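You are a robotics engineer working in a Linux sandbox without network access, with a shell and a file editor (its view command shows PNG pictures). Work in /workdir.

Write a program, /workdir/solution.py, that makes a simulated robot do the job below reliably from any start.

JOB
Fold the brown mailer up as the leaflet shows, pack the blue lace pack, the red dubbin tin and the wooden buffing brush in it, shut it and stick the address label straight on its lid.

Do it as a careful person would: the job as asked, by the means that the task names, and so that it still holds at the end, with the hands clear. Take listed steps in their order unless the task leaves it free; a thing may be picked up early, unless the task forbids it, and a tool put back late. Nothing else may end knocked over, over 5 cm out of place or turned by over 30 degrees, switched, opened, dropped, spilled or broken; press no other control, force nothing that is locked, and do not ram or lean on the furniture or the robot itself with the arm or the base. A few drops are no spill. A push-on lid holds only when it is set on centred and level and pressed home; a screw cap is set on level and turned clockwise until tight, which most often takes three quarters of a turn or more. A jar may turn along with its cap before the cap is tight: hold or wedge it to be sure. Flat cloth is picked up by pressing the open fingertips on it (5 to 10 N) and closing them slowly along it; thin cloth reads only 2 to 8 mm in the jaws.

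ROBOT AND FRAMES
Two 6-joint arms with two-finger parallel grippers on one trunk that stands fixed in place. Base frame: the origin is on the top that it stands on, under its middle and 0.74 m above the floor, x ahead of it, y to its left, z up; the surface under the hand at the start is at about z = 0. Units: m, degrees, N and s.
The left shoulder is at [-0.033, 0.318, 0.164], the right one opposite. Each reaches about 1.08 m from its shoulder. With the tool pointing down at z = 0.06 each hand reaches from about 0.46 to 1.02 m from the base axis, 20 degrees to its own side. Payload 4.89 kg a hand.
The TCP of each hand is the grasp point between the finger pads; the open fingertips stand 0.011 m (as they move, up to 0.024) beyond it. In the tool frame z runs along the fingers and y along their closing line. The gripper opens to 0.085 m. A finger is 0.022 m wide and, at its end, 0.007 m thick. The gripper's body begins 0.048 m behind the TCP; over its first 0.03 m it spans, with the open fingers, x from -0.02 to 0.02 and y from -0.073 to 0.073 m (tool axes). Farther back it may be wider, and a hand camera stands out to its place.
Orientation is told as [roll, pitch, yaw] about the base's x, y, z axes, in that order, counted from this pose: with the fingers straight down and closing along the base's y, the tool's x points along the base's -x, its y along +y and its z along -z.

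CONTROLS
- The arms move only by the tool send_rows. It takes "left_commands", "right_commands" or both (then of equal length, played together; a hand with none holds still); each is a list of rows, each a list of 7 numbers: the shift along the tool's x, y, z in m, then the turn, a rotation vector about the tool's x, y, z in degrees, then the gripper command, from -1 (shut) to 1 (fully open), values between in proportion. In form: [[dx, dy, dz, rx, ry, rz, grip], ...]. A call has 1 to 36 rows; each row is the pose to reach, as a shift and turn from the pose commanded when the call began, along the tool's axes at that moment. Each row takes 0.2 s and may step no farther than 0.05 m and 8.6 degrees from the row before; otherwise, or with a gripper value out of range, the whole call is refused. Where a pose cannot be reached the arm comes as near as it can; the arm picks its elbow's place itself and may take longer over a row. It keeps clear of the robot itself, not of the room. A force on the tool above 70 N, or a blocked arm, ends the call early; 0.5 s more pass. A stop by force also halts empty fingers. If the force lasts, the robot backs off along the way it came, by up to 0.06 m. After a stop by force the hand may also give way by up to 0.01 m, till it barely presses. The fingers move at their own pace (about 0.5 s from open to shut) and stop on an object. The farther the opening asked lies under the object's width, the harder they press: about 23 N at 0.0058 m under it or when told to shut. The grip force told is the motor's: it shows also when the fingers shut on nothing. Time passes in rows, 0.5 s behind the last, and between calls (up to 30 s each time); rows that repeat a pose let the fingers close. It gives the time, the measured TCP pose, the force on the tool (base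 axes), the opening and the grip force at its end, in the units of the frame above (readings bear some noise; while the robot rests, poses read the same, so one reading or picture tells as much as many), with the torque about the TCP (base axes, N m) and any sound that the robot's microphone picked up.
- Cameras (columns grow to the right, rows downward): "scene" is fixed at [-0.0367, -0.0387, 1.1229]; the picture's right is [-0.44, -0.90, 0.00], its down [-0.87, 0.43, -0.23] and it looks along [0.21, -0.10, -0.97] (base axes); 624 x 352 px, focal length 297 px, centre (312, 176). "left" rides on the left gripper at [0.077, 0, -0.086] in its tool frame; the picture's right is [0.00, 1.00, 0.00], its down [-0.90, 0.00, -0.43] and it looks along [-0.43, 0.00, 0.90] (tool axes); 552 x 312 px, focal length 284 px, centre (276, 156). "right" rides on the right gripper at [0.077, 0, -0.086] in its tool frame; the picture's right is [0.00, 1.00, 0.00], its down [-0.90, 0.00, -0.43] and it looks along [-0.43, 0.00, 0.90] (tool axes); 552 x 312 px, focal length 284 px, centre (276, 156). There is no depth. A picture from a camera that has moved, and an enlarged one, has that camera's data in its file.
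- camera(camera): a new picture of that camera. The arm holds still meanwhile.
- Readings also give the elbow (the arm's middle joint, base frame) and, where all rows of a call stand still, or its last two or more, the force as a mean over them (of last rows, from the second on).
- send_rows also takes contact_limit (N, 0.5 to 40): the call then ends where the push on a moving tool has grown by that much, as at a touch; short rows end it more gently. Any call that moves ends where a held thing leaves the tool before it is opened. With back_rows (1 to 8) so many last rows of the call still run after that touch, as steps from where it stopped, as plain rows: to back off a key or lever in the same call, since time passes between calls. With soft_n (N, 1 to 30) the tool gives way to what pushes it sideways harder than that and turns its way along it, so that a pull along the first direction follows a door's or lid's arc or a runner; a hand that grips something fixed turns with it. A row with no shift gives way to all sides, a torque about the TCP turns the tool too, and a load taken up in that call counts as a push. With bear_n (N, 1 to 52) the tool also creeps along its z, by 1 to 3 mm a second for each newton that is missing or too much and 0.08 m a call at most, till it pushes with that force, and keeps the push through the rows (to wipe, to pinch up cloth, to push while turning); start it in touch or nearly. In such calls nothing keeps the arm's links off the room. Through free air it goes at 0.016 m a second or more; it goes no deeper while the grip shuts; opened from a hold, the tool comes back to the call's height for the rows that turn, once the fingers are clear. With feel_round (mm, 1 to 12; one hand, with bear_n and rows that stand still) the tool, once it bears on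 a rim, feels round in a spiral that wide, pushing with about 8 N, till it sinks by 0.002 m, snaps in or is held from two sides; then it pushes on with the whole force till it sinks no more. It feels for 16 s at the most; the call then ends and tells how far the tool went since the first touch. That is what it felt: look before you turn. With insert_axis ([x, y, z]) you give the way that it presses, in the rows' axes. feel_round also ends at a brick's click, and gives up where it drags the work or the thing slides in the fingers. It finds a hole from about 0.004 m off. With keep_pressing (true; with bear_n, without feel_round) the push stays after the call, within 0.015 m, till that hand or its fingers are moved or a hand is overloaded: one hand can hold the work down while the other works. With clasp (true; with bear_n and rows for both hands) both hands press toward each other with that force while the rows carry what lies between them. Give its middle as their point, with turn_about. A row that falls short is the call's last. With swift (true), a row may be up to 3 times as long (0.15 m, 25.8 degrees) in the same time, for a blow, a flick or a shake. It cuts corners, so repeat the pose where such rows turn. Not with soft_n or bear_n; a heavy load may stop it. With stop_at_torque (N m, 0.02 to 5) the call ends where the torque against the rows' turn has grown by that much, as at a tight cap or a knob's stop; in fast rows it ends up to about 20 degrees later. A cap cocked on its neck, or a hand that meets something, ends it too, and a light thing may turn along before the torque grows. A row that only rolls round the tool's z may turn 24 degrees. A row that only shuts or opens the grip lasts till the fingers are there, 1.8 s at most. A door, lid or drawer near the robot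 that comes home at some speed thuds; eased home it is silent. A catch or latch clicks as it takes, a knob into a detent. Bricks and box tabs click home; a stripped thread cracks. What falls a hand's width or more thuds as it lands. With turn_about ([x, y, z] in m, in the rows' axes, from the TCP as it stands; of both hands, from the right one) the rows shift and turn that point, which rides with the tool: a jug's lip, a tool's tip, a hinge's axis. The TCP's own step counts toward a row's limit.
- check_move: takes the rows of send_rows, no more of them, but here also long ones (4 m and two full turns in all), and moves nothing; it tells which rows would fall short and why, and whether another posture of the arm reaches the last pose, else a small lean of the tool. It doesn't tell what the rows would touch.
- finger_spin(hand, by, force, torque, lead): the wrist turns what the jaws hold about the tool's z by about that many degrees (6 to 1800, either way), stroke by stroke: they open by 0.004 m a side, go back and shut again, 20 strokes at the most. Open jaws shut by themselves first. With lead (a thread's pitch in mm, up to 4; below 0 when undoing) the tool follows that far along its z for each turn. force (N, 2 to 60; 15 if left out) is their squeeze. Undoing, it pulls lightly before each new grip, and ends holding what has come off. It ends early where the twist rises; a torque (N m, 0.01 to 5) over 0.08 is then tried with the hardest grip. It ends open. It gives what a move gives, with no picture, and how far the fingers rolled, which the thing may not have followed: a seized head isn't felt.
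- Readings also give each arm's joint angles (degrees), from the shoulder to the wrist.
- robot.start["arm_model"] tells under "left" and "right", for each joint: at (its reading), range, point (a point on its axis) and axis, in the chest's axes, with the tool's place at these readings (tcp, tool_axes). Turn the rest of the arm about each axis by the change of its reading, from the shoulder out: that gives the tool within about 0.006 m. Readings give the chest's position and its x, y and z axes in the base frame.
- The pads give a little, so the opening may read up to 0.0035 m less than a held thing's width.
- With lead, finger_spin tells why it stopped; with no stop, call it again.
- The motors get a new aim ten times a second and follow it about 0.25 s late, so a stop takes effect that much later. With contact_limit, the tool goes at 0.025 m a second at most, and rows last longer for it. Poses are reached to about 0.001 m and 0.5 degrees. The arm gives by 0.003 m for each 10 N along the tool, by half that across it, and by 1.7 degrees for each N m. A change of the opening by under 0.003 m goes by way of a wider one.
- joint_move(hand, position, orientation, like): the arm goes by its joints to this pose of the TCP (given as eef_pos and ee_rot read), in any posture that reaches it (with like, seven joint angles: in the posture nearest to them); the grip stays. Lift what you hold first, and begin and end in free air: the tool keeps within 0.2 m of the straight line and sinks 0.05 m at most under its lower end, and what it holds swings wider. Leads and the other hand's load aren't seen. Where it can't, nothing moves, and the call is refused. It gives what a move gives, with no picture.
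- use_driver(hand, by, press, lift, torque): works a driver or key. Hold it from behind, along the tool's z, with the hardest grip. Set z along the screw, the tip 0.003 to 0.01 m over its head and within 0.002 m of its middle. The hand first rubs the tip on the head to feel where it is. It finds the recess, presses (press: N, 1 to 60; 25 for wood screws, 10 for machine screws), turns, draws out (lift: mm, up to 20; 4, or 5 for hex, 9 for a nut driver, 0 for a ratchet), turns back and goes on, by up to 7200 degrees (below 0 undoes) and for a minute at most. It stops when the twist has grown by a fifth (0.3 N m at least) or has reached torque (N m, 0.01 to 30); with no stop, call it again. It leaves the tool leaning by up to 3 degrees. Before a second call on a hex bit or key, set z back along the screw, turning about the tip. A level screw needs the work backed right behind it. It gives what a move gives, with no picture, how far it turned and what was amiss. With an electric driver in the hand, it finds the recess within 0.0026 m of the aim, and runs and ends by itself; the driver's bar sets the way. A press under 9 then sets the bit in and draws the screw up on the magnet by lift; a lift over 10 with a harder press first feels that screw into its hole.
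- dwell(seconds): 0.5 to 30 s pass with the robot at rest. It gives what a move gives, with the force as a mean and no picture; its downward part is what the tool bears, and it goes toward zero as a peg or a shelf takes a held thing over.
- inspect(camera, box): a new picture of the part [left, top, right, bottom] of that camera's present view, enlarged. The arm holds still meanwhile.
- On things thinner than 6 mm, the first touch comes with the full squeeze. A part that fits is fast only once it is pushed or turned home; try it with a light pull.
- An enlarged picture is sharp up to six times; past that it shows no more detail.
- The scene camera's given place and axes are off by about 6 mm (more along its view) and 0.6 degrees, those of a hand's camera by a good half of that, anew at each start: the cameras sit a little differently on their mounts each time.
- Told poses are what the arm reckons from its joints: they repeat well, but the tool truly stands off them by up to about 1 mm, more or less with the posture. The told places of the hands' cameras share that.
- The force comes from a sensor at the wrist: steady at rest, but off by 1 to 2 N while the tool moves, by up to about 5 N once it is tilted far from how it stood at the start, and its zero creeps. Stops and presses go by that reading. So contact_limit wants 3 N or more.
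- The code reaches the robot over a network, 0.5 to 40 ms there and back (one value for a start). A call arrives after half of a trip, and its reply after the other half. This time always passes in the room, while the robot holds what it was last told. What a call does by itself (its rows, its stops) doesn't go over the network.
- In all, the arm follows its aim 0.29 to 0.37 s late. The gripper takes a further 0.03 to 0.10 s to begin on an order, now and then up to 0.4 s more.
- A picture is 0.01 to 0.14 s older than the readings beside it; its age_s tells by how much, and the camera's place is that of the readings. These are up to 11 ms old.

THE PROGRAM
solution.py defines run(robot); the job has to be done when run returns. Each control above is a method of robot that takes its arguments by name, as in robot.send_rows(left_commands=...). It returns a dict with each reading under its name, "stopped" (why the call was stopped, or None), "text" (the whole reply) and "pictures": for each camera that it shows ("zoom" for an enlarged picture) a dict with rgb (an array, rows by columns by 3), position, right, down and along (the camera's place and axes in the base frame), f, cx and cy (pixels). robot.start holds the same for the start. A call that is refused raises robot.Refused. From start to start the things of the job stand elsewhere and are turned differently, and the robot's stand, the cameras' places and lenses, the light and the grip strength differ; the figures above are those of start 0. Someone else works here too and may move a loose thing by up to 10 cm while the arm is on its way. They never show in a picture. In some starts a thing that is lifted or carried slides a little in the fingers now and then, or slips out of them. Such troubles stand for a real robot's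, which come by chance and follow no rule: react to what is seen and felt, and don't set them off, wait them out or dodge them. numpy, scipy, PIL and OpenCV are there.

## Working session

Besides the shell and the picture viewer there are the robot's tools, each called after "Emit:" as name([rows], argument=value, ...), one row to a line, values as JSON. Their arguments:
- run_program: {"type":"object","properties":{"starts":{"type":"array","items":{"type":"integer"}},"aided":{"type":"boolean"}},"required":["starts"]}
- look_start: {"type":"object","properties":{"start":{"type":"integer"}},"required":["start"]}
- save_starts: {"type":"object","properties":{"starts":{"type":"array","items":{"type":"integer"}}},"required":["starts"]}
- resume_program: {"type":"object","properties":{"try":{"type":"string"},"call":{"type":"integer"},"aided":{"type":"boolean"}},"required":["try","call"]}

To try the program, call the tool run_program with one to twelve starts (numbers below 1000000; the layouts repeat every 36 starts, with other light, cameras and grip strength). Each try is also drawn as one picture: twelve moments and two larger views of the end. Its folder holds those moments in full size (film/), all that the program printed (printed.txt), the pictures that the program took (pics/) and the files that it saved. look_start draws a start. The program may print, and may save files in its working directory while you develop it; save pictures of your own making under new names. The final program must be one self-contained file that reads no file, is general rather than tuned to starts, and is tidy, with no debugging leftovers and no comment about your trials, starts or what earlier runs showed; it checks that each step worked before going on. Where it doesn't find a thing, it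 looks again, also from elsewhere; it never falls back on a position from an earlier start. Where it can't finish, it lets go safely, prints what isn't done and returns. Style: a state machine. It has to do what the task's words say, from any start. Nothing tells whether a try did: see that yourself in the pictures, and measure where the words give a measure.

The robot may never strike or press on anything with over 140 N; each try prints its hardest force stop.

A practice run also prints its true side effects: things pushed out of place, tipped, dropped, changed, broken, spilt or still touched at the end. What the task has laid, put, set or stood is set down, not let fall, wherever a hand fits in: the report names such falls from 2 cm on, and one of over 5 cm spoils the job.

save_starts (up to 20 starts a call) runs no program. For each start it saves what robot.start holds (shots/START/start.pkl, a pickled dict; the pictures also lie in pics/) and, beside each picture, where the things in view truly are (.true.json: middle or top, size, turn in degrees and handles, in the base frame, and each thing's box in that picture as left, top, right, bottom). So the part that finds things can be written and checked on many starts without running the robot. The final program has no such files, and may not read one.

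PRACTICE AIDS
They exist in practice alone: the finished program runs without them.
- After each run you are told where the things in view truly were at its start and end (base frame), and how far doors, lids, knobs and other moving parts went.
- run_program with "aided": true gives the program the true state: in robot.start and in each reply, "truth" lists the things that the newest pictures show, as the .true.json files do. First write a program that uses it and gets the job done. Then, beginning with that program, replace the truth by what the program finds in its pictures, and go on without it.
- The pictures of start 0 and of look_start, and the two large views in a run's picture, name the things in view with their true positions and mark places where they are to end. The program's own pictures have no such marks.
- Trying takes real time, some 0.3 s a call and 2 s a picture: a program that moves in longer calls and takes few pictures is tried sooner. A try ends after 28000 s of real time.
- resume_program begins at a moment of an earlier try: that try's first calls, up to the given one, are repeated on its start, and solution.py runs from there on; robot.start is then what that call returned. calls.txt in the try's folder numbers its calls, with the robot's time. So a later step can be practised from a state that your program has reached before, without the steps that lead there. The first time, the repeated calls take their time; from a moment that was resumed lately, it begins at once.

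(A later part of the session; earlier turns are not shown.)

Emit:
run_program(starts=[222,226,231,243,245,246,247,249,216,218,227,250], aided=true)

```text
start 222: the program ran to its end; ended at 1034 s after 535 calls; force stops 0; side effects: none; picture: runs/089_start222/film.png
truly, at the start (base frame, m): brown mailer middle [0.169, -0.24, 0.002], turned 131.0 degrees; blue lace pack middle [0.146, -0.641, 0.018], turned 149.0 degrees; red dubbin tin middle [0.101, -0.719, 0.018], turned 145.0 degrees; wooden buffing brush middle [0.064, -0.801, 0.019], turned 156.0 degrees; address label middle [0.116, 0.056, 0.075], turned -78.0 degrees; goods board middle [0.105, -0.721, 0.005], turned 153.0 degrees; brown mailer front wall middle [0.243, -0.177, 0.002], turned to 0.0 degrees (shut 90.0, open 0.0); mailer leaflet middle [0.58, -0.274, 0.133], turned -94.0 degrees; label feeder middle [0.152, 0.063, 0.038], turned -78.0 degrees; brown mailer right front ear middle [0.16, -0.081, 0.002], turned to -0.0 degrees (shut 90.0, open 0.0); brown mailer left front ear middle [0.324, -0.274, 0.002], turned to -0.0 degrees (shut 90.0, open 0.0); brown mailer left lid wing middle [0.101, -0.457, 0.002], turned to 0.0 degrees (shut 90.0, open 0.0)
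truly, at the end (base frame, m): address label middle [0.472, 0.13, 0.078], turned 50.0 degrees; brown mailer lid middle [0.464, 0.118, 0.076], turned to 91.3 degrees (shut 90.0, open 0.0); brown mailer right wall top middle [0.531, 0.193, 0.079], turned to 86.1 degrees (shut 90.0, open 0.0); brown mailer left wall top middle [0.398, 0.043, 0.079], turned to 85.8 degrees (shut 90.0, open 0.0); brown mailer right lid wing middle [0.524, 0.189, 0.047], turned to 89.3 degrees (shut 90.0, open 0.0); brown mailer back wall middle [0.421, 0.157, 0.04], turned to 91.0 degrees (shut 90.0, open 0.0); brown mailer tuck flap middle [0.507, 0.081, 0.039], turned to 88.4 degrees (shut 90.0, open 0.0); brown mailer front wall middle [0.509, 0.079, 0.04], turned to 89.2 degrees (shut 90.0, open 0.0); brown mailer right inner wall middle [0.528, 0.191, 0.041], turned to 93.3 degrees (shut 90.0, open 0.0); brown mailer right outer wall middle [0.533, 0.196, 0.04], turned to 89.7 degrees (shut 90.0, open 0.0); brown mailer left lid wing middle [0.402, 0.05, 0.047], turned to 89.4 degrees (shut 90.0, open 0.0); brown mailer left inner wall middle [0.401, 0.046, 0.041], turned to 93.7 degrees (shut 90.0, open 0.0); brown mailer left outer wall middle [0.396, 0.04, 0.04], turned to 89.7 degrees (shut 90.0, open 0.0); label feeder middle [0.152, 0.062, 0.038], turned -78.0 degrees; mailer leaflet middle [0.58, -0.274, 0.133], turned -94.0 degrees
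truly, parts that move: brown mailer front wall turns from 90 (shut) to 0 (open) degrees: 0 at the start, 0 to 147.7 on the way, 89.2 at the end; brown mailer right front ear turns from 90 (shut) to 0 (open) degrees: -0 at the start, -29.4 to 90 on the way, 89.5 at the end; brown mailer left front ear turns from 90 (shut) to 0 (open) degrees: -0 at the start, -29.4 to 90 on the way, 89.5 at the end; brown mailer left lid wing turns from 90 (shut) to 0 (open) degrees: 0 at the start, 0 to 155.3 on the way, 89.4 at the end; brown mailer right inner wall turns from 90 (shut) to 0 (open) degrees: 0 at the start, 0 to 109.9 on the way, 93.3 at the end; brown mailer right wall top turns from 90 (shut) to 0 (open) degrees: 0 at the start, -0.8 to 91.9 on the way, 86.1 at the end; brown mailer right outer wall turns from 90 (shut) to 0 (open) degrees: -0 at the start, -0.1 to 90.3 on the way, 89.7 at the end; brown mailer right back ear turns from 90 (shut) to 0 (open) degrees: 0 at the start, -33.1 to 89.6 on the way, 89.5 at the end
drag: the arm stopped: row 5 (row 5: the arm would meet the robot's body; short by 0.012 m and 1.0 degrees)
pick: the lace pack is not between the fingers
verify: the step 'pack' did not work
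pick: the lace pack is not between the fingers
verify: the step 'pack' did not work
The parcel is packed, shut and labelled.
t1034 calls 535 pics 188 cpu 335

start 226: the program ran to its end; ended at 1012 s after 542 calls; force stops 0; side effects: none; picture: runs/089_start226/film.png
truly, at the start (base frame, m): brown mailer middle [0.13, -0.205, 0.002], turned -122.0 degrees; blue lace pack middle [0.414, -0.576, 0.018], turned 102.0 degrees; brown mailer inside top [0.134, -0.208, 0.003], turned -122.0 degrees; red dubbin tin middle [0.326, -0.595, 0.018], turned 98.0 degrees; wooden buffing brush middle [0.24, -0.625, 0.019], turned 109.0 degrees; address label middle [0.097, 0.149, 0.075], turned -82.0 degrees; mailer leaflet middle [0.549, -0.173, 0.133], turned -96.0 degrees; brown mailer left inner wall middle [0.248, -0.014, 0.002], turned to 0.0 degrees (shut 90.0, open 0.0); brown mailer left back ear middle [0.278, -0.148, 0.002], turned to 0.0 degrees (shut 90.0, open 0.0); goods board middle [0.327, -0.6, 0.005], turned 106.0 degrees; brown mailer left lid wing middle [0.358, -0.204, 0.002], turned to 0.0 degrees (shut 90.0, open 0.0); brown mailer left wall top middle [0.227, -0.049, 0.002], turned to 0.0 degrees (shut 90.0, open 0.0); brown mailer left outer wall middle [0.205, -0.085, 0.002], turned to -0.0 degrees (shut 90.0, open 0.0); brown mailer back wall middle [0.213, -0.257, 0.002], turned to -0.0 degrees (shut 90.0, open 0.0); brown mailer left front ear middle [0.115, -0.047, 0.002], turned to -0.0 degrees (shut 90.0, open 0.0); brown mailer lid middle [0.295, -0.307, 0.002], turned to -0.0 degrees (shut 90.0, open 0.0)
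truly, at the end (base frame, m): address label middle [0.574, 0.216, 0.078], turned -176.0 degrees; brown mailer lid middle [0.587, 0.219, 0.076], turned to 91.3 degrees (shut 90.0, open 0.0); brown mailer right wall top middle [0.487, 0.212, 0.079], turned to 88.2 degrees (shut 90.0, open 0.0); brown mailer left wall top middle [0.687, 0.226, 0.079], turned to 86.4 degrees (shut 90.0, open 0.0); brown mailer back wall middle [0.591, 0.161, 0.04], turned to 91.0 degrees (shut 90.0, open 0.0); brown mailer right lid wing middle [0.496, 0.211, 0.047], turned to 90.2 degrees (shut 90.0, open 0.0); brown mailer tuck flap middle [0.583, 0.275, 0.039], turned to 88.4 degrees (shut 90.0, open 0.0); brown mailer front wall middle [0.583, 0.278, 0.04], turned to 89.2 degrees (shut 90.0, open 0.0); brown mailer right inner wall middle [0.491, 0.212, 0.041], turned to 91.3 degrees (shut 90.0, open 0.0); brown mailer right outer wall middle [0.484, 0.212, 0.04], turned to 89.7 degrees (shut 90.0, open 0.0); brown mailer left lid wing middle [0.679, 0.223, 0.047], turned to 90.1 degrees (shut 90.0, open 0.0); brown mailer left inner wall middle [0.683, 0.225, 0.041], turned to 93.0 degrees (shut 90.0, open 0.0); brown mailer left outer wall middle [0.69, 0.226, 0.04], turned to 89.7 degrees (shut 90.0, open 0.0); mailer leaflet middle [0.549, -0.173, 0.133], turned -96.0 degrees; label feeder middle [0.134, 0.155, 0.038], turned -82.0 degrees
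truly, parts that move: brown mailer left inner wall turns from 90 (shut) to 0 (open) degrees: 0 at the start, 0 to 109.7 on the way, 93 at the end; brown mailer left back ear turns from 90 (shut) to 0 (open) degrees: 0 at the start, -33.5 to 90 on the way, 89.5 at the end; brown mailer left lid wing turns from 90 (shut) to 0 (open) degrees: 0 at the start, 0 to 156.5 on the way, 90.1 at the end; brown mailer left wall top turns from 90 (shut) to 0 (open) degrees: 0 at the start, 0 to 94.8 on the way, 86.4 at the end; brown mailer left outer wall turns from 90 (shut) to 0 (open) degrees: -0 at the start, -0 to 90.3 on the way, 89.7 at the end; brown mailer back wall turns from 90 (shut) to 0 (open) degrees: -0 at the start, -0 to 149.5 on the way, 91 at the end; brown mailer left front ear turns from 90 (shut) to 0 (open) degrees: -0 at the start, -36.5 to 90 on the way, 89.5 at the end; brown mailer lid turns from 90 (shut) to 0 (open) degrees: -0 at the start, -4.6 to 91.3 on the way, 91.3 at the end
The parcel is packed, shut and labelled.
t1012 calls 542 pics 192 cpu 211

start 231: the program ran to its end; ended at 909 s after 543 calls; force stops 0; side effects: none; picture: runs/089_start231/film.png
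truly, at the start (base frame, m): brown mailer middle [0.238, 0.384, 0.002], turned 88.0 degrees; blue lace pack middle [0.176, 0.921, 0.018], turned 144.0 degrees; brown mailer inside top [0.234, 0.384, 0.003], turned 88.0 degrees; red dubbin tin middle [0.123, 0.848, 0.018], turned 140.0 degrees; wooden buffing brush middle [0.079, 0.769, 0.019], turned 151.0 degrees; address label middle [0.213, 0.009, 0.075], turned 109.0 degrees; goods board middle [0.128, 0.845, 0.005], turned 148.0 degrees; brown mailer right inner wall middle [0.247, 0.608, 0.002], turned to 0.0 degrees (shut 90.0, open 0.0); brown mailer right wall top middle [0.246, 0.567, 0.002], turned to 0.0 degrees (shut 90.0, open 0.0); label feeder middle [0.178, -0.003, 0.038], turned 109.0 degrees; brown mailer right back ear middle [0.147, 0.514, 0.002], turned to 0.0 degrees (shut 90.0, open 0.0); brown mailer right outer wall middle [0.244, 0.525, 0.002], turned to -0.0 degrees (shut 90.0, open 0.0); brown mailer left front ear middle [0.328, 0.253, 0.002], turned to -0.0 degrees (shut 90.0, open 0.0); brown mailer left inner wall middle [0.228, 0.159, 0.002], turned to 0.0 degrees (shut 90.0, open 0.0); brown mailer right lid wing middle [0.05, 0.513, 0.002], turned to 0.0 degrees (shut 90.0, open 0.0); brown mailer left wall top middle [0.23, 0.2, 0.002], turned to 0.0 degrees (shut 90.0, open 0.0)
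truly, at the end (base frame, m): address label middle [0.275, -0.142, 0.078], turned 11.0 degrees; brown mailer lid middle [0.262, -0.149, 0.076], turned to 91.3 degrees (shut 90.0, open 0.0); brown mailer right wall top middle [0.361, -0.131, 0.079], turned to 86.1 degrees (shut 90.0, open 0.0); brown mailer left wall top middle [0.164, -0.168, 0.079], turned to 85.9 degrees (shut 90.0, open 0.0); brown mailer back wall middle [0.252, -0.092, 0.04], turned to 91.0 degrees (shut 90.0, open 0.0); brown mailer right lid wing middle [0.352, -0.131, 0.047], turned to 90.2 degrees (shut 90.0, open 0.0); brown mailer tuck flap middle [0.273, -0.205, 0.039], turned to 88.2 degrees (shut 90.0, open 0.0); brown mailer front wall middle [0.274, -0.211, 0.04], turned to 84.1 degrees (shut 90.0, open 0.0); brown mailer right inner wall middle [0.357, -0.132, 0.041], turned to 93.4 degrees (shut 90.0, open 0.0); brown mailer right outer wall middle [0.364, -0.131, 0.04], turned to 89.7 degrees (shut 90.0, open 0.0); brown mailer right front ear middle [0.368, -0.167, 0.041], turned to 89.5 degrees (shut 90.0, open 0.0); brown mailer left lid wing middle [0.172, -0.164, 0.047], turned to 89.9 degrees (shut 90.0, open 0.0); brown mailer left inner wall middle [0.168, -0.167, 0.041], turned to 93.6 degrees (shut 90.0, open 0.0); brown mailer left outer wall middle [0.161, -0.168, 0.04], turned to 89.7 degrees (shut 90.0, open 0.0); brown mailer left front ear middle [0.171, -0.204, 0.041], turned to 89.5 degrees (shut 90.0, open 0.0); label feeder middle [0.179, -0.004, 0.038], turned 109.0 degrees
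truly, parts that move: brown mailer right inner wall turns from 90 (shut) to 0 (open) degrees: 0 at the start, 0 to 109.8 on the way, 93.4 at the end; brown mailer right wall top turns from 90 (shut) to 0 (open) degrees: 0 at the start, -1.1 to 92.4 on the way, 86.1 at the end; brown mailer right back ear turns from 90 (shut) to 0 (open) degrees: 0 at the start, -28.5 to 90 on the way, 89.5 at the end; brown mailer right outer wall turns from 90 (shut) to 0 (open) degrees: -0 at the start, -0.1 to 90.3 on the way, 89.7 at the end; brown mailer left front ear turns from 90 (shut) to 0 (open) degrees: -0 at the start, -27.9 to 90 on the way, 89.5 at the end; brown mailer left inner wall turns from 90 (shut) to 0 (open) degrees: 0 at the start, 0 to 109.6 on the way, 93.6 at the end; brown mailer right lid wing turns from 90 (shut) to 0 (open) degrees: 0 at the start, 0 to 156.5 on the way, 90.2 at the end; brown mailer left wall top turns from 90 (shut) to 0 (open) degrees: 0 at the start, -0.1 to 94 on the way, 85.9 at the end
pick: the lace pack is not between the fingers
verify: the step 'pack' did not work
pick: the lace pack is not between the fingers
verify: the step 'pack' did not work
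The parcel is packed, shut and labelled.
t908 calls 543 pics 211 cpu 115

start 243: the program ran to its end; ended at 1015 s after 579 calls; force stops 1, the hardest at 70 N; side effects: none; picture: runs/089_start243/film.png
truly, at the start (base frame, m): brown mailer middle [0.266, -0.34, 0.002], turned 131.0 degrees; blue lace pack middle [0.336, -0.682, 0.018], turned 90.0 degrees; red dubbin tin middle [0.246, -0.683, 0.018], turned 86.0 degrees; wooden buffing brush middle [0.156, -0.695, 0.019], turned 97.0 degrees; address label middle [0.074, 0.103, 0.075], turned -86.0 degrees; goods board middle [0.246, -0.688, 0.005], turned 94.0 degrees; brown mailer right front ear middle [0.256, -0.181, 0.002], turned to -0.0 degrees (shut 90.0, open 0.0); brown mailer front wall middle [0.339, -0.276, 0.002], turned to 0.0 degrees (shut 90.0, open 0.0); mailer leaflet middle [0.593, -0.295, 0.133], turned -95.0 degrees; brown mailer right outer wall middle [0.173, -0.233, 0.002], turned to -0.0 degrees (shut 90.0, open 0.0); brown mailer left lid wing middle [0.2, -0.558, 0.002], turned to 0.0 degrees (shut 90.0, open 0.0); brown mailer right wall top middle [0.145, -0.201, 0.002], turned to 0.0 degrees (shut 90.0, open 0.0); label feeder middle [0.111, 0.106, 0.038], turned -86.0 degrees; brown mailer right inner wall middle [0.118, -0.17, 0.002], turned to 0.0 degrees (shut 90.0, open 0.0); brown mailer left back ear middle [0.277, -0.498, 0.002], turned to 0.0 degrees (shut 90.0, open 0.0); brown mailer left inner wall middle [0.414, -0.51, 0.002], turned to 0.0 degrees (shut 90.0, open 0.0)
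truly, at the end (base frame, m): address label middle [0.504, 0.286, 0.078], turned -119.0 degrees; brown mailer lid middle [0.509, 0.301, 0.076], turned to 91.7 degrees (shut 90.0, open 0.0); brown mailer right wall top middle [0.459, 0.214, 0.079], turned to 87.2 degrees (shut 90.0, open 0.0); brown mailer left wall top middle [0.558, 0.388, 0.079], turned to 83.3 degrees (shut 90.0, open 0.0); brown mailer right lid wing middle [0.466, 0.22, 0.047], turned to 90.7 degrees (shut 90.0, open 0.0); brown mailer back wall middle [0.56, 0.272, 0.04], turned to 90.6 degrees (shut 90.0, open 0.0); brown mailer tuck flap middle [0.46, 0.329, 0.039], turned to 87.8 degrees (shut 90.0, open 0.0); brown mailer front wall middle [0.454, 0.332, 0.04], turned to 84.8 degrees (shut 90.0, open 0.0); brown mailer right inner wall middle [0.461, 0.217, 0.041], turned to 92.2 degrees (shut 90.0, open 0.0); brown mailer right outer wall middle [0.458, 0.211, 0.04], turned to 89.7 degrees (shut 90.0, open 0.0); brown mailer right front ear middle [0.428, 0.232, 0.041], turned to 89.5 degrees (shut 90.0, open 0.0); brown mailer left lid wing middle [0.556, 0.38, 0.047], turned to 89.4 degrees (shut 90.0, open 0.0); brown mailer left inner wall middle [0.556, 0.385, 0.041], turned to 96.2 degrees (shut 90.0, open 0.0); brown mailer left outer wall middle [0.56, 0.391, 0.04], turned to 89.7 degrees (shut 90.0, open 0.0); brown mailer left front ear middle [0.527, 0.406, 0.041], turned to 89.5 degrees (shut 90.0, open 0.0); label feeder middle [0.111, 0.106, 0.038], turned -86.0 degrees
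truly, parts that move: brown mailer right front ear turns from 90 (shut) to 0 (open) degrees: -0 at the start, -37.3 to 90 on the way, 89.5 at the end; brown mailer front wall turns from 90 (shut) to 0 (open) degrees: 0 at the start, 0 to 149.5 on the way, 84.8 at the end; brown mailer right outer wall turns from 90 (shut) to 0 (open) degrees: -0 at the start, -0 to 90.3 on the way, 89.7 at the end; brown mailer left lid wing turns from 90 (shut) to 0 (open) degrees: 0 at the start, 0 to 155.3 on the way, 89.4 at the end; brown mailer right wall top turns from 90 (shut) to 0 (open) degrees: 0 at the start, 0 to 89.6 on the way, 87.2 at the end; brown mailer right inner wall turns from 90 (shut) to 0 (open) degrees: 0 at the start, -0.3 to 110.2 on the way, 92.2 at the end; brown mailer left back ear turns from 90 (shut) to 0 (open) degrees: 0 at the start, -28 to 90 on the way, 89.5 at the end; brown mailer left inner wall turns from 90 (shut) to 0 (open) degrees: 0 at the start, 0 to 110 on the way, 96.2 at the end
side: the arm stopped: stopped in row 3 (right hand): the force on the tool passed its limit at 70 N (the readings are from after the stop); the commanded pose is now the measured one
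verify: the step 'side' did not work
The parcel is packed, shut and labelled.
t1015 calls 579 pics 219 cpu 228

start 245: the program ran to its end; ended at 810 s after 485 calls; force stops 0; side effects: none; picture: runs/089_start245/film.png
truly, at the start (base frame, m): brown mailer middle [0.267, 0.35, 0.002], turned 112.0 degrees; blue lace pack middle [0.104, 0.72, 0.018], turned 34.0 degrees; brown mailer inside top [0.264, 0.348, 0.003], turned 112.0 degrees; red dubbin tin middle [0.052, 0.794, 0.018], turned 30.0 degrees; wooden buffing brush middle [-0.008, 0.861, 0.019], turned 41.0 degrees; address label middle [0.209, 0.026, 0.075], turned 82.0 degrees; brown mailer right inner wall middle [0.183, 0.558, 0.002], turned to 0.0 degrees (shut 90.0, open 0.0); goods board middle [0.048, 0.791, 0.005], turned 38.0 degrees; brown mailer left inner wall middle [0.352, 0.141, 0.002], turned to 0.0 degrees (shut 90.0, open 0.0); brown mailer left wall top middle [0.337, 0.179, 0.002], turned to 0.0 degrees (shut 90.0, open 0.0); brown mailer right wall top middle [0.198, 0.52, 0.002], turned to 0.0 degrees (shut 90.0, open 0.0); brown mailer right front ear middle [0.309, 0.503, 0.002], turned to -0.0 degrees (shut 90.0, open 0.0); brown mailer left front ear middle [0.404, 0.269, 0.002], turned to -0.0 degrees (shut 90.0, open 0.0); brown mailer left outer wall middle [0.321, 0.218, 0.002], turned to -0.0 degrees (shut 90.0, open 0.0); brown mailer right outer wall middle [0.214, 0.481, 0.002], turned to -0.0 degrees (shut 90.0, open 0.0); brown mailer left back ear middle [0.226, 0.196, 0.002], turned to 0.0 degrees (shut 90.0, open 0.0)
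truly, at the end (base frame, m): address label middle [0.273, -0.147, 0.078], turned 9.0 degrees; brown mailer lid middle [0.259, -0.151, 0.076], turned to 91.3 degrees (shut 90.0, open 0.0); brown mailer right wall top middle [0.359, -0.137, 0.079], turned to 85.0 degrees (shut 90.0, open 0.0); brown mailer left wall top middle [0.16, -0.165, 0.079], turned to 87.3 degrees (shut 90.0, open 0.0); brown mailer back wall middle [0.251, -0.093, 0.04], turned to 91.0 degrees (shut 90.0, open 0.0); brown mailer right lid wing middle [0.351, -0.136, 0.047], turned to 89.5 degrees (shut 90.0, open 0.0); brown mailer tuck flap middle [0.267, -0.207, 0.039], turned to 88.2 degrees (shut 90.0, open 0.0); brown mailer front wall middle [0.268, -0.213, 0.04], turned to 83.9 degrees (shut 90.0, open 0.0); brown mailer right inner wall middle [0.355, -0.137, 0.041], turned to 94.5 degrees (shut 90.0, open 0.0); brown mailer right outer wall middle [0.362, -0.136, 0.04], turned to 89.7 degrees (shut 90.0, open 0.0); brown mailer right front ear middle [0.364, -0.173, 0.041], turned to 89.5 degrees (shut 90.0, open 0.0); brown mailer left lid wing middle [0.168, -0.162, 0.047], turned to 89.8 degrees (shut 90.0, open 0.0); brown mailer left inner wall middle [0.164, -0.164, 0.041], turned to 92.2 degrees (shut 90.0, open 0.0); brown mailer left outer wall middle [0.157, -0.165, 0.04], turned to 89.7 degrees (shut 90.0, open 0.0); brown mailer left front ear middle [0.166, -0.201, 0.041], turned to 89.7 degrees (shut 90.0, open 0.0); label feeder middle [0.172, 0.031, 0.038], turned 82.0 degrees
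truly, parts that move: brown mailer right inner wall turns from 90 (shut) to 0 (open) degrees: 0 at the start, 0 to 109.8 on the way, 94.5 at the end; brown mailer left inner wall turns from 90 (shut) to 0 (open) degrees: 0 at the start, 0 to 109.3 on the way, 92.2 at the end; brown mailer left wall top turns from 90 (shut) to 0 (open) degrees: 0 at the start, 0 to 91.5 on the way, 87.3 at the end; brown mailer right wall top turns from 90 (shut) to 0 (open) degrees: 0 at the start, 0 to 88.6 on the way, 85 at the end; brown mailer right front ear turns from 90 (shut) to 0 (open) degrees: -0 at the start, -30.6 to 90 on the way, 89.5 at the end; brown mailer left front ear turns from 90 (shut) to 0 (open) degrees: -0 at the start, -30.6 to 90 on the way, 89.7 at the end; brown mailer left outer wall turns from 90 (shut) to 0 (open) degrees: -0 at the start, -0 to 90.3 on the way, 89.7 at the end; brown mailer right outer wall turns from 90 (shut) to 0 (open) degrees: -0 at the start, -0 to 90.3 on the way, 89.7 at the end
The parcel is packed, shut and labelled.
t810 calls 485 pics 180 cpu 98

start 246: the program ran to its end; ended at 1057 s after 573 calls; force stops 0; side effects: none; picture: runs/089_start246/film.png
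truly, at the start (base frame, m): brown mailer middle [0.014, -0.224, 0.002], turned -70.0 degrees; blue lace pack middle [0.257, -0.444, 0.018], turned -104.0 degrees; brown mailer inside top [0.017, -0.222, 0.003], turned -70.0 degrees; red dubbin tin middle [0.345, -0.465, 0.018], turned -108.0 degrees; wooden buffing brush middle [0.434, -0.476, 0.019], turned -97.0 degrees; address label middle [0.09, 0.25, 0.075], turned -124.0 degrees; mailer leaflet middle [0.509, -0.123, 0.133], turned -105.0 degrees; brown mailer right lid wing middle [0.236, -0.273, 0.002], turned to 0.0 degrees (shut 90.0, open 0.0); goods board middle [0.346, -0.46, 0.005], turned -100.0 degrees; brown mailer tuck flap middle [0.283, -0.128, 0.002], turned to -0.0 degrees (shut 90.0, open 0.0); brown mailer lid middle [0.196, -0.159, 0.002], turned to -0.0 degrees (shut 90.0, open 0.0); brown mailer right back ear middle [0.147, -0.311, 0.002], turned to 0.0 degrees (shut 90.0, open 0.0); brown mailer back wall middle [0.106, -0.191, 0.002], turned to -0.0 degrees (shut 90.0, open 0.0); brown mailer left lid wing middle [0.155, -0.045, 0.002], turned to 0.0 degrees (shut 90.0, open 0.0)
truly, at the end (base frame, m): address label middle [0.302, 0.164, 0.078], turned 56.0 degrees; brown mailer lid middle [0.293, 0.15, 0.076], turned to 91.3 degrees (shut 90.0, open 0.0); brown mailer right wall top middle [0.35, 0.233, 0.079], turned to 86.9 degrees (shut 90.0, open 0.0); brown mailer left wall top middle [0.237, 0.067, 0.078], turned to 92.5 degrees (shut 90.0, open 0.0); brown mailer right lid wing middle [0.343, 0.228, 0.047], turned to 89.8 degrees (shut 90.0, open 0.0); brown mailer back wall middle [0.245, 0.183, 0.04], turned to 91.0 degrees (shut 90.0, open 0.0); brown mailer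 tuck flap middle [0.34, 0.119, 0.039], turned to 88.4 degrees (shut 90.0, open 0.0); brown mailer front wall middle [0.343, 0.117, 0.04], turned to 89.3 degrees (shut 90.0, open 0.0); brown mailer right inner wall middle [0.347, 0.23, 0.041], turned to 92.6 degrees (shut 90.0, open 0.0); brown mailer right outer wall middle [0.351, 0.236, 0.04], turned to 89.7 degrees (shut 90.0, open 0.0); brown mailer left lid wing middle [0.24, 0.075, 0.047], turned to 90.3 degrees (shut 90.0, open 0.0); brown mailer left inner wall middle [0.239, 0.07, 0.04], turned to 86.9 degrees (shut 90.0, open 0.0); brown mailer left outer wall middle [0.235, 0.064, 0.04], turned to 89.7 degrees (shut 90.0, open 0.0); label feeder middle [0.121, 0.23, 0.038], turned -124.0 degrees; mailer leaflet middle [0.514, -0.125, 0.133], turned -106.0 degrees
truly, parts that move: brown mailer right lid wing turns from 90 (shut) to 0 (open) degrees: 0 at the start, -0.2 to 155.6 on the way, 89.8 at the end; brown mailer tuck flap turns from 90 (shut) to 0 (open) degrees: -0 at the start, -0 to 113.4 on the way, 88.4 at the end; brown mailer lid turns from 90 (shut) to 0 (open) degrees: -0 at the start, -4.8 to 91.3 on the way, 91.3 at the end; brown mailer right back ear turns from 90 (shut) to 0 (open) degrees: 0 at the start, -38.1 to 89.8 on the way, 89.5 at the end; brown mailer back wall turns from 90 (shut) to 0 (open) degrees: -0 at the start, -0 to 150.6 on the way, 91 at the end; brown mailer left lid wing turns from 90 (shut) to 0 (open) degrees: 0 at the start, 0 to 156.6 on the way, 90.3 at the end; brown mailer left inner wall turns from 90 (shut) to 0 (open) degrees: 0 at the start, 0 to 100.2 on the way, 86.9 at the end; brown mailer left back ear turns from 90 (shut) to 0 (open) degrees: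 0 at the start, -38.1 to 90.8 on the way, 89.5 at the end
back_wall: the arm stopped: row 7 (row 7: the arm would meet the other arm; short by 0.022 m and 1.0 degrees)
back_wall: the arm stopped: row 26 (row 26: the arm would meet the other arm; short by 0.038 m and 4.0 degrees)
The parcel is packed, shut and labelled.
t1057 calls 573 pics 203 cpu 317

start 247: the program ran to its end; ended at 859 s after 509 calls; force stops 0; side effects: none; picture: runs/089_start247/film.png
truly, at the start (base frame, m): brown mailer middle [0.223, 0.353, 0.002], turned 111.0 degrees; blue lace pack middle [0.135, 0.667, 0.018], turned 15.0 degrees; brown mailer inside top [0.219, 0.352, 0.003], turned 111.0 degrees; red dubbin tin middle [0.11, 0.754, 0.018], turned 11.0 degrees; wooden buffing brush middle [0.076, 0.837, 0.019], turned 22.0 degrees; address label middle [0.215, 0.005, 0.075], turned 111.0 degrees; goods board middle [0.105, 0.752, 0.005], turned 19.0 degrees; brown mailer left inner wall middle [0.302, 0.142, 0.002], turned to 0.0 degrees (shut 90.0, open 0.0); label feeder middle [0.181, -0.008, 0.038], turned 111.0 degrees; brown mailer left wall top middle [0.288, 0.181, 0.002], turned to 0.0 degrees (shut 90.0, open 0.0); brown mailer left outer wall middle [0.273, 0.22, 0.002], turned to -0.0 degrees (shut 90.0, open 0.0); brown mailer right inner wall middle [0.144, 0.564, 0.002], turned to 0.0 degrees (shut 90.0, open 0.0); brown mailer left front ear middle [0.358, 0.268, 0.002], turned to -0.0 degrees (shut 90.0, open 0.0); brown mailer right wall top middle [0.159, 0.525, 0.002], turned to 0.0 degrees (shut 90.0, open 0.0); brown mailer left back ear middle [0.177, 0.201, 0.002], turned to 0.0 degrees (shut 90.0, open 0.0); brown mailer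 right outer wall middle [0.173, 0.486, 0.002], turned to -0.0 degrees (shut 90.0, open 0.0)
truly, at the end (base frame, m): address label middle [0.299, -0.16, 0.078], turned 12.0 degrees; brown mailer lid middle [0.286, -0.167, 0.076], turned to 91.3 degrees (shut 90.0, open 0.0); brown mailer right wall top middle [0.384, -0.147, 0.079], turned to 88.6 degrees (shut 90.0, open 0.0); brown mailer left wall top middle [0.188, -0.187, 0.079], turned to 86.9 degrees (shut 90.0, open 0.0); brown mailer back wall middle [0.274, -0.11, 0.04], turned to 91.0 degrees (shut 90.0, open 0.0); brown mailer right lid wing middle [0.376, -0.147, 0.047], turned to 90.1 degrees (shut 90.0, open 0.0); brown mailer tuck flap middle [0.297, -0.222, 0.039], turned to 88.2 degrees (shut 90.0, open 0.0); brown mailer front wall middle [0.298, -0.229, 0.04], turned to 84.1 degrees (shut 90.0, open 0.0); brown mailer right inner wall middle [0.38, -0.148, 0.041], turned to 90.9 degrees (shut 90.0, open 0.0); brown mailer right outer wall middle [0.387, -0.146, 0.04], turned to 89.7 degrees (shut 90.0, open 0.0); brown mailer right front ear middle [0.391, -0.182, 0.041], turned to 89.5 degrees (shut 90.0, open 0.0); brown mailer left lid wing middle [0.195, -0.183, 0.047], turned to 89.9 degrees (shut 90.0, open 0.0); brown mailer left inner wall middle [0.191, -0.186, 0.041], turned to 92.6 degrees (shut 90.0, open 0.0); brown mailer left outer wall middle [0.184, -0.188, 0.04], turned to 89.7 degrees (shut 90.0, open 0.0); brown mailer left front ear middle [0.195, -0.223, 0.041], turned to 89.5 degrees (shut 90.0, open 0.0); label feeder middle [0.181, -0.008, 0.038], turned 110.0 degrees
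truly, parts that move: brown mailer left inner wall turns from 90 (shut) to 0 (open) degrees: 0 at the start, 0 to 109.8 on the way, 92.6 at the end; brown mailer left wall top turns from 90 (shut) to 0 (open) degrees: 0 at the start, -0.1 to 96.5 on the way, 86.9 at the end; brown mailer left outer wall turns from 90 (shut) to 0 (open) degrees: -0 at the start, -0 to 90.3 on the way, 89.7 at the end; brown mailer right inner wall turns from 90 (shut) to 0 (open) degrees: 0 at the start, 0 to 109 on the way, 90.9 at the end; brown mailer left front ear turns from 90 (shut) to 0 (open) degrees: -0 at the start, -34 to 90 on the way, 89.5 at the end; brown mailer right wall top turns from 90 (shut) to 0 (open) degrees: 0 at the start, 0 to 95.1 on the way, 88.6 at the end; brown mailer left back ear turns from 90 (shut) to 0 (open) degrees: 0 at the start, -34.2 to 89.8 on the way, 89.5 at the end; brown mailer right outer wall turns from 90 (shut) to 0 (open) degrees: -0 at the start, -0.1 to 90.3 on the way, 89.7 at the end
The parcel is packed, shut and labelled.
t859 calls 509 pics 189 cpu 92

start 249: the program ran to its end; ended at 700 s after 392 calls; force stops 0; side effects: none; picture: runs/089_start249/film.png
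truly, at the start (base frame, m): brown mailer middle [0.26, 0.248, 0.002], turned 107.0 degrees; blue lace pack middle [0.033, 0.751, 0.018], turned -94.0 degrees; brown mailer inside top [0.257, 0.247, 0.003], turned 107.0 degrees; red dubbin tin middle [0.122, 0.745, 0.018], turned -98.0 degrees; wooden buffing brush middle [0.213, 0.75, 0.019], turned -87.0 degrees; address label middle [0.18, -0.091, 0.075], turned 64.0 degrees; brown mailer left inner wall middle [0.325, 0.032, 0.002], turned to 0.0 degrees (shut 90.0, open 0.0); brown mailer left wall top middle [0.313, 0.072, 0.002], turned to 0.0 degrees (shut 90.0, open 0.0); goods board middle [0.123, 0.75, 0.005], turned -90.0 degrees; brown mailer left front ear middle [0.389, 0.155, 0.002], turned to -0.0 degrees (shut 90.0, open 0.0); brown mailer left outer wall middle [0.301, 0.112, 0.002], turned to -0.0 degrees (shut 90.0, open 0.0); brown mailer left back ear middle [0.205, 0.099, 0.002], turned to 0.0 degrees (shut 90.0, open 0.0); brown mailer front wall middle [0.354, 0.276, 0.002], turned to 0.0 degrees (shut 90.0, open 0.0); label feeder middle [0.147, -0.075, 0.038], turned 64.0 degrees; brown mailer back wall middle [0.167, 0.22, 0.002], turned to -0.0 degrees (shut 90.0, open 0.0); brown mailer left lid wing middle [0.111, 0.076, 0.002], turned to 0.0 degrees (shut 90.0, open 0.0)
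truly, at the end (base frame, m): red dubbin tin middle [0.181, 0.583, 0.009], turned 109.0 degrees; wooden buffing brush middle [0.212, 0.749, 0.019], turned -87.0 degrees; address label middle [0.18, -0.091, 0.075], turned 64.0 degrees; goods board middle [0.123, 0.75, 0.005], turned -90.0 degrees
truly, parts that move: brown mailer left inner wall turns from 90 (shut) to 0 (open) degrees: 0 at the start, 0 to 109.8 on the way, 90.6 at the end; brown mailer left wall top turns from 90 (shut) to 0 (open) degrees: 0 at the start, 0 to 98.2 on the way, 88.9 at the end; brown mailer left front ear turns from 90 (shut) to 0 (open) degrees: -0 at the start, -36.4 to 89.6 on the way, 89.5 at the end; brown mailer left outer wall turns from 90 (shut) to 0 (open) degrees: -0 at the start, -0 to 90.3 on the way, 89.6 at the end; brown mailer left back ear turns from 90 (shut) to 0 (open) degrees: 0 at the start, -36.6 to 90.6 on the way, 89.5 at the end; brown mailer front wall turns from 90 (shut) to 0 (open) degrees: 0 at the start, 0 to 149.2 on the way, 90.2 at the end; brown mailer back wall turns from 90 (shut) to 0 (open) degrees: -0 at the start, -0 to 150.2 on the way, 86.1 at the end; brown mailer left lid wing turns from 90 (shut) to 0 (open) degrees: 0 at the start, -1.4 to 1.3 on the way, -1.3 at the end
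stow: what the hand held has slipped out
verify: the arm stopped: row 15 (row 15: the arm would meet the other arm; short by 0.012 m and 4.0 degrees)
pick: the dubbin tin is nowhere to be seen
Not done: pack the dubbin tin; pack the buffing brush; shut the mailer; stick the label on; press the label down
t700 calls 392 pics 159 cpu 94

start 216: the program ran to its end; ended at 1003 s after 579 calls; force stops 0; side effects: none; picture: runs/089_start216/film.png
truly, at the start (base frame, m): brown mailer middle [0.133, -0.193, 0.002], turned -74.0 degrees; blue lace pack middle [0.301, -0.579, 0.018], turned -65.0 degrees; brown mailer inside top [0.137, -0.192, 0.003], turned -74.0 degrees; red dubbin tin middle [0.382, -0.539, 0.018], turned -69.0 degrees; wooden buffing brush middle [0.458, -0.491, 0.019], turned -58.0 degrees; address label middle [0.124, 0.176, 0.075], turned -111.0 degrees; mailer leaflet middle [0.588, -0.175, 0.133], turned -88.0 degrees; brown mailer tuck flap middle [0.407, -0.115, 0.002], turned to -0.0 degrees (shut 90.0, open 0.0); brown mailer left lid wing middle [0.285, -0.024, 0.002], turned to 0.0 degrees (shut 90.0, open 0.0); brown mailer lid middle [0.319, -0.14, 0.002], turned to -0.0 degrees (shut 90.0, open 0.0); goods board middle [0.379, -0.535, 0.005], turned -61.0 degrees; brown mailer right lid wing middle [0.352, -0.256, 0.002], turned to 0.0 degrees (shut 90.0, open 0.0); brown mailer left back ear middle [0.19, -0.045, 0.002], turned to 0.0 degrees (shut 90.0, open 0.0); brown mailer back wall middle [0.227, -0.167, 0.002], turned to -0.0 degrees (shut 90.0, open 0.0); label feeder middle [0.158, 0.163, 0.038], turned -111.0 degrees
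truly, at the end (base frame, m): address label middle [0.388, 0.142, 0.078], turned 51.0 degrees; brown mailer lid middle [0.383, 0.131, 0.076], turned to 91.3 degrees (shut 90.0, open 0.0); brown mailer right wall top middle [0.447, 0.208, 0.079], turned to 87.0 degrees (shut 90.0, open 0.0); brown mailer left wall top middle [0.319, 0.054, 0.079], turned to 86.5 degrees (shut 90.0, open 0.0); brown mailer right lid wing middle [0.44, 0.203, 0.047], turned to 90.1 degrees (shut 90.0, open 0.0); brown mailer back wall middle [0.338, 0.168, 0.04], turned to 91.0 degrees (shut 90.0, open 0.0); brown mailer tuck flap middle [0.427, 0.095, 0.039], turned to 88.2 degrees (shut 90.0, open 0.0); brown mailer front wall middle [0.432, 0.091, 0.04], turned to 83.9 degrees (shut 90.0, open 0.0); brown mailer right inner wall middle [0.445, 0.205, 0.041], turned to 92.4 degrees (shut 90.0, open 0.0); brown mailer right outer wall middle [0.449, 0.211, 0.04], turned to 89.7 degrees (shut 90.0, open 0.0); brown mailer right front ear middle [0.475, 0.185, 0.041], turned to 89.5 degrees (shut 90.0, open 0.0); brown mailer left lid wing middle [0.323, 0.061, 0.047], turned to 89.6 degrees (shut 90.0, open 0.0); brown mailer left inner wall middle [0.322, 0.057, 0.041], turned to 92.9 degrees (shut 90.0, open 0.0); brown mailer left outer wall middle [0.317, 0.052, 0.04], turned to 89.7 degrees (shut 90.0, open 0.0); brown mailer left front ear middle [0.347, 0.031, 0.041], turned to 89.5 degrees (shut 90.0, open 0.0); label feeder middle [0.158, 0.163, 0.038], turned -111.0 degrees
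truly, parts that move: brown mailer tuck flap turns from 90 (shut) to 0 (open) degrees: -0 at the start, -0 to 114.7 on the way, 88.2 at the end; brown mailer left lid wing turns from 90 (shut) to 0 (open) degrees: 0 at the start, 0 to 155.6 on the way, 89.6 at the end; brown mailer lid turns from 90 (shut) to 0 (open) degrees: -0 at the start, -4.5 to 91.3 on the way, 91.3 at the end; brown mailer right lid wing turns from 90 (shut) to 0 (open) degrees: 0 at the start, 0 to 156.6 on the way, 90.1 at the end; brown mailer left back ear turns from 90 (shut) to 0 (open) degrees: 0 at the start, -32.1 to 90 on the way, 89.5 at the end; brown mailer back wall turns from 90 (shut) to 0 (open) degrees: -0 at the start, -0 to 149.2 on the way, 91 at the end; brown mailer left inner wall turns from 90 (shut) to 0 (open) degrees: 0 at the start, 0 to 110 on the way, 92.9 at the end; brown mailer left wall top turns from 90 (shut) to 0 (open) degrees: 0 at the start, -0.9 to 89.8 on the way, 86.5 at the end
pick: the dubbin tin is not between the fingers
verify: the step 'pack' did not work
pick: the buffing brush is not between the fingers
verify: the step 'pack' did not work
pick: the buffing brush is not between the fingers
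verify: the step 'pack' did not work
The parcel is packed, shut and labelled.
t1003 calls 579 pics 222 cpu 216

start 218: the program ran to its end; ended at 817 s after 477 calls; force stops 0; side effects: none; picture: runs/089_start218/film.png
truly, at the start (base frame, m): brown mailer middle [0.262, 0.283, 0.002], turned 99.0 degrees; blue lace pack middle [0.015, 0.688, 0.018], turned -78.0 degrees; brown mailer inside top [0.258, 0.283, 0.003], turned 99.0 degrees; red dubbin tin middle [0.103, 0.709, 0.018], turned -82.0 degrees; wooden buffing brush middle [0.188, 0.738, 0.019], turned -71.0 degrees; address label middle [0.191, -0.104, 0.075], turned 98.0 degrees; brown mailer left front ear middle [0.377, 0.174, 0.002], turned to -0.0 degrees (shut 90.0, open 0.0); brown mailer left inner wall middle [0.298, 0.061, 0.002], turned to 0.0 degrees (shut 90.0, open 0.0); brown mailer left wall top middle [0.291, 0.102, 0.002], turned to 0.0 degrees (shut 90.0, open 0.0); brown mailer left outer wall middle [0.285, 0.143, 0.002], turned to -0.0 degrees (shut 90.0, open 0.0); goods board middle [0.102, 0.713, 0.005], turned -74.0 degrees; brown mailer front wall middle [0.358, 0.299, 0.002], turned to 0.0 degrees (shut 90.0, open 0.0); brown mailer left back ear middle [0.187, 0.143, 0.002], turned to 0.0 degrees (shut 90.0, open 0.0); brown mailer right inner wall middle [0.227, 0.506, 0.002], turned to 0.0 degrees (shut 90.0, open 0.0); brown mailer back wall middle [0.166, 0.268, 0.002], turned to -0.0 degrees (shut 90.0, open 0.0); label feeder middle [0.154, -0.109, 0.038], turned 98.0 degrees
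truly, at the end (base frame, m): address label middle [0.348, 0.115, 0.078], turned 4.0 degrees; brown mailer lid middle [0.332, 0.111, 0.076], turned to 91.3 degrees (shut 90.0, open 0.0); brown mailer right wall top middle [0.432, 0.118, 0.079], turned to 87.0 degrees (shut 90.0, open 0.0); brown mailer left wall top middle [0.232, 0.104, 0.079], turned to 86.2 degrees (shut 90.0, open 0.0); brown mailer back wall middle [0.328, 0.169, 0.04], turned to 91.0 degrees (shut 90.0, open 0.0); brown mailer right lid wing middle [0.424, 0.119, 0.047], turned to 89.3 degrees (shut 90.0, open 0.0); brown mailer tuck flap middle [0.336, 0.055, 0.039], turned to 88.4 degrees (shut 90.0, open 0.0); brown mailer front wall middle [0.336, 0.051, 0.04], turned to 89.2 degrees (shut 90.0, open 0.0); brown mailer right inner wall middle [0.428, 0.118, 0.041], turned to 92.5 degrees (shut 90.0, open 0.0); brown mailer right outer wall middle [0.435, 0.118, 0.04], turned to 89.7 degrees (shut 90.0, open 0.0); brown mailer left lid wing middle [0.24, 0.106, 0.047], turned to 89.3 degrees (shut 90.0, open 0.0); brown mailer left inner wall middle [0.236, 0.104, 0.041], turned to 93.2 degrees (shut 90.0, open 0.0); brown mailer left outer wall middle [0.229, 0.103, 0.04], turned to 89.7 degrees (shut 90.0, open 0.0); label feeder middle [0.155, -0.11, 0.038], turned 98.0 degrees
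truly, parts that move: brown mailer left front ear turns from 90 (shut) to 0 (open) degrees: -0 at the start, -27.9 to 89.6 on the way, 89.5 at the end; brown mailer left inner wall turns from 90 (shut) to 0 (open) degrees: 0 at the start, 0 to 110.7 on the way, 93.2 at the end; brown mailer left wall top turns from 90 (shut) to 0 (open) degrees: 0 at the start, -0.1 to 96.3 on the way, 86.2 at the end; brown mailer left outer wall turns from 90 (shut) to 0 (open) degrees: -0 at the start, -0.1 to 90.3 on the way, 89.7 at the end; brown mailer front wall turns from 90 (shut) to 0 (open) degrees: 0 at the start, 0 to 147.3 on the way, 89.2 at the end; brown mailer left back ear turns from 90 (shut) to 0 (open) degrees: 0 at the start, -31.8 to 89.6 on the way, 89.5 at the end; brown mailer right inner wall turns from 90 (shut) to 0 (open) degrees: 0 at the start, 0 to 109.2 on the way, 92.5 at the end; brown mailer back wall turns from 90 (shut) to 0 (open) degrees: -0 at the start, -0.1 to 149.1 on the way, 91 at the end
front_wall: the arm stopped: row 1 (row 1: the arm would meet the other arm; short by 0.04 m and 5.0 degrees)
The parcel is packed, shut and labelled.
t817 calls 477 pics 178 cpu 215

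start 227: the program ran to its end; ended at 786 s after 492 calls; force stops 0; side effects: none; picture: runs/089_start227/film.png
truly, at the start (base frame, m): brown mailer middle [0.183, -0.243, 0.002], turned 114.0 degrees; blue lace pack middle [0.174, 0.279, 0.018], turned -168.0 degrees; brown mailer inside top [0.179, -0.245, 0.003], turned 114.0 degrees; red dubbin tin middle [0.194, 0.192, 0.018], turned -172.0 degrees; wooden buffing brush middle [0.224, 0.106, 0.019], turned -161.0 degrees; address label middle [0.221, -0.58, 0.075], turned 83.0 degrees; brown mailer right front ear middle [0.22, -0.089, 0.002], turned to -0.0 degrees (shut 90.0, open 0.0); brown mailer left inner wall middle [0.273, -0.449, 0.002], turned to 0.0 degrees (shut 90.0, open 0.0); brown mailer front wall middle [0.272, -0.204, 0.002], turned to 0.0 degrees (shut 90.0, open 0.0); brown mailer left wall top middle [0.257, -0.411, 0.002], turned to 0.0 degrees (shut 90.0, open 0.0); label feeder middle [0.185, -0.576, 0.038], turned 83.0 degrees; brown mailer left front ear middle [0.322, -0.32, 0.002], turned to -0.0 degrees (shut 90.0, open 0.0); brown mailer left outer wall middle [0.24, -0.373, 0.002], turned to -0.0 degrees (shut 90.0, open 0.0); brown mailer right outer wall middle [0.125, -0.113, 0.002], turned to -0.0 degrees (shut 90.0, open 0.0); brown mailer right inner wall middle [0.092, -0.037, 0.002], turned to 0.0 degrees (shut 90.0, open 0.0)
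truly, at the end (base frame, m): address label middle [0.296, -0.152, 0.078], turned 2.0 degrees; brown mailer lid middle [0.284, -0.156, 0.076], turned to 91.3 degrees (shut 90.0, open 0.0); brown mailer right wall top middle [0.384, -0.153, 0.079], turned to 87.1 degrees (shut 90.0, open 0.0); brown mailer left wall top middle [0.184, -0.16, 0.079], turned to 85.5 degrees (shut 90.0, open 0.0); brown mailer back wall middle [0.282, -0.098, 0.04], turned to 91.0 degrees (shut 90.0, open 0.0); brown mailer right lid wing middle [0.376, -0.152, 0.047], turned to 89.3 degrees (shut 90.0, open 0.0); brown mailer tuck flap middle [0.286, -0.213, 0.039], turned to 88.3 degrees (shut 90.0, open 0.0); brown mailer front wall middle [0.286, -0.218, 0.04], turned to 86.5 degrees (shut 90.0, open 0.0); brown mailer right inner wall middle [0.38, -0.153, 0.041], turned to 92.3 degrees (shut 90.0, open 0.0); brown mailer right outer wall middle [0.388, -0.153, 0.04], turned to 89.7 degrees (shut 90.0, open 0.0); brown mailer right front ear middle [0.385, -0.188, 0.04], turned to 89.5 degrees (shut 90.0, open 0.0); brown mailer left lid wing middle [0.192, -0.157, 0.047], turned to 89.4 degrees (shut 90.0, open 0.0); brown mailer left inner wall middle [0.188, -0.159, 0.041], turned to 94.0 degrees (shut 90.0, open 0.0); brown mailer left outer wall middle [0.181, -0.16, 0.04], turned to 89.7 degrees (shut 90.0, open 0.0); brown mailer left front ear middle [0.185, -0.194, 0.04], turned to 89.5 degrees (shut 90.0, open 0.0); goods board middle [0.199, 0.193, 0.005], turned -164.0 degrees
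truly, parts that move: brown mailer right front ear turns from 90 (shut) to 0 (open) degrees: -0 at the start, -31.4 to 90 on the way, 89.5 at the end; brown mailer left inner wall turns from 90 (shut) to 0 (open) degrees: 0 at the start, 0 to 110 on the way, 94 at the end; brown mailer front wall turns from 90 (shut) to 0 (open) degrees: 0 at the start, 0 to 148.1 on the way, 86.5 at the end; brown mailer left wall top turns from 90 (shut) to 0 (open) degrees: 0 at the start, -0.9 to 88.8 on the way, 85.5 at the end; brown mailer left front ear turns from 90 (shut) to 0 (open) degrees: -0 at the start, -31.4 to 90 on the way, 89.5 at the end; brown mailer left outer wall turns from 90 (shut) to 0 (open) degrees: -0 at the start, -0 to 90.3 on the way, 89.7 at the end; brown mailer right outer wall turns from 90 (shut) to 0 (open) degrees: -0 at the start, -0 to 90.3 on the way, 89.7 at the end; brown mailer right inner wall turns from 90 (shut) to 0 (open) degrees: 0 at the start, 0 to 107.3 on the way, 92.3 at the end
pick: the lace pack is not between the fingers
verify: the step 'pack' did not work
The parcel is packed, shut and labelled.
t786 calls 492 pics 181 cpu 83

start 250: the program ran to its end; ended at 926 s after 492 calls; force stops 0; side effects: none; picture: runs/089_start250/film.png
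truly, at the start (base frame, m): brown mailer middle [0.139, -0.235, 0.002], turned -50.0 degrees; blue lace pack middle [0.231, -0.69, 0.018], turned 80.0 degrees; brown mailer inside top [0.142, -0.232, 0.003], turned -50.0 degrees; wooden buffing brush middle [0.052, -0.673, 0.019], turned 87.0 degrees; address label middle [0.112, 0.174, 0.075], turned -65.0 degrees; goods board middle [0.141, -0.682, 0.005], turned 84.0 degrees; brown mailer tuck flap middle [0.359, -0.053, 0.002], turned to -0.0 degrees (shut 90.0, open 0.0); mailer leaflet middle [0.584, -0.169, 0.133], turned -82.0 degrees; brown mailer lid middle [0.288, -0.112, 0.002], turned to -0.0 degrees (shut 90.0, open 0.0); brown mailer right lid wing middle [0.364, -0.206, 0.002], turned to 0.0 degrees (shut 90.0, open 0.0); brown mailer left lid wing middle [0.211, -0.019, 0.002], turned to 0.0 degrees (shut 90.0, open 0.0); brown mailer back wall middle [0.214, -0.173, 0.002], turned to -0.0 degrees (shut 90.0, open 0.0); brown mailer right back ear middle [0.293, -0.271, 0.002], turned to 0.0 degrees (shut 90.0, open 0.0); brown mailer left back ear middle [0.132, -0.076, 0.002], turned to 0.0 degrees (shut 90.0, open 0.0); label feeder middle [0.145, 0.19, 0.038], turned -65.0 degrees
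truly, at the end (base frame, m): address label middle [0.281, -0.093, 0.078], turned 144.0 degrees; brown mailer lid middle [0.294, -0.101, 0.076], turned to 91.3 degrees (shut 90.0, open 0.0); brown mailer right wall top middle [0.213, -0.042, 0.079], turned to 87.8 degrees (shut 90.0, open 0.0); brown mailer left wall top middle [0.375, -0.16, 0.079], turned to 85.2 degrees (shut 90.0, open 0.0); brown mailer right lid wing middle [0.218, -0.048, 0.047], turned to 89.3 degrees (shut 90.0, open 0.0); brown mailer back wall middle [0.26, -0.148, 0.04], turned to 91.0 degrees (shut 90.0, open 0.0); brown mailer tuck flap middle [0.328, -0.055, 0.039], turned to 88.2 degrees (shut 90.0, open 0.0); brown mailer front wall middle [0.331, -0.05, 0.04], turned to 83.9 degrees (shut 90.0, open 0.0); brown mailer right inner wall middle [0.216, -0.044, 0.041], turned to 91.7 degrees (shut 90.0, open 0.0); brown mailer right outer wall middle [0.211, -0.04, 0.04], turned to 89.7 degrees (shut 90.0, open 0.0); brown mailer right front ear middle [0.235, -0.012, 0.041], turned to 89.5 degrees (shut 90.0, open 0.0); brown mailer left lid wing middle [0.368, -0.157, 0.047], turned to 89.3 degrees (shut 90.0, open 0.0); brown mailer left inner wall middle [0.372, -0.158, 0.041], turned to 94.2 degrees (shut 90.0, open 0.0); brown mailer left outer wall middle [0.378, -0.162, 0.04], turned to 89.7 degrees (shut 90.0, open 0.0); brown mailer left front ear middle [0.397, -0.13, 0.041], turned to 89.5 degrees (shut 90.0, open 0.0); mailer leaflet middle [0.584, -0.169, 0.133], turned -82.0 degrees
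truly, parts that move: brown mailer tuck flap turns from 90 (shut) to 0 (open) degrees: -0 at the start, -0 to 115.9 on the way, 88.2 at the end; brown mailer lid turns from 90 (shut) to 0 (open) degrees: -0 at the start, -5.6 to 91.4 on the way, 91.3 at the end; brown mailer right lid wing turns from 90 (shut) to 0 (open) degrees: 0 at the start, 0 to 155.1 on the way, 89.3 at the end; brown mailer left lid wing turns from 90 (shut) to 0 (open) degrees: 0 at the start, 0 to 156.4 on the way, 89.3 at the end; brown mailer back wall turns from 90 (shut) to 0 (open) degrees: -0 at the start, -0 to 149.1 on the way, 91 at the end; brown mailer right back ear turns from 90 (shut) to 0 (open) degrees: 0 at the start, -31.7 to 89.6 on the way, 89.5 at the end; brown mailer left back ear turns from 90 (shut) to 0 (open) degrees: 0 at the start, -31.7 to 90 on the way, 89.5 at the end; brown mailer left inner wall turns from 90 (shut) to 0 (open) degrees: 0 at the start, 0 to 110.1 on the way, 94.2 at the end
The parcel is packed, shut and labelled.
t926 calls 492 pics 176 cpu 282
```

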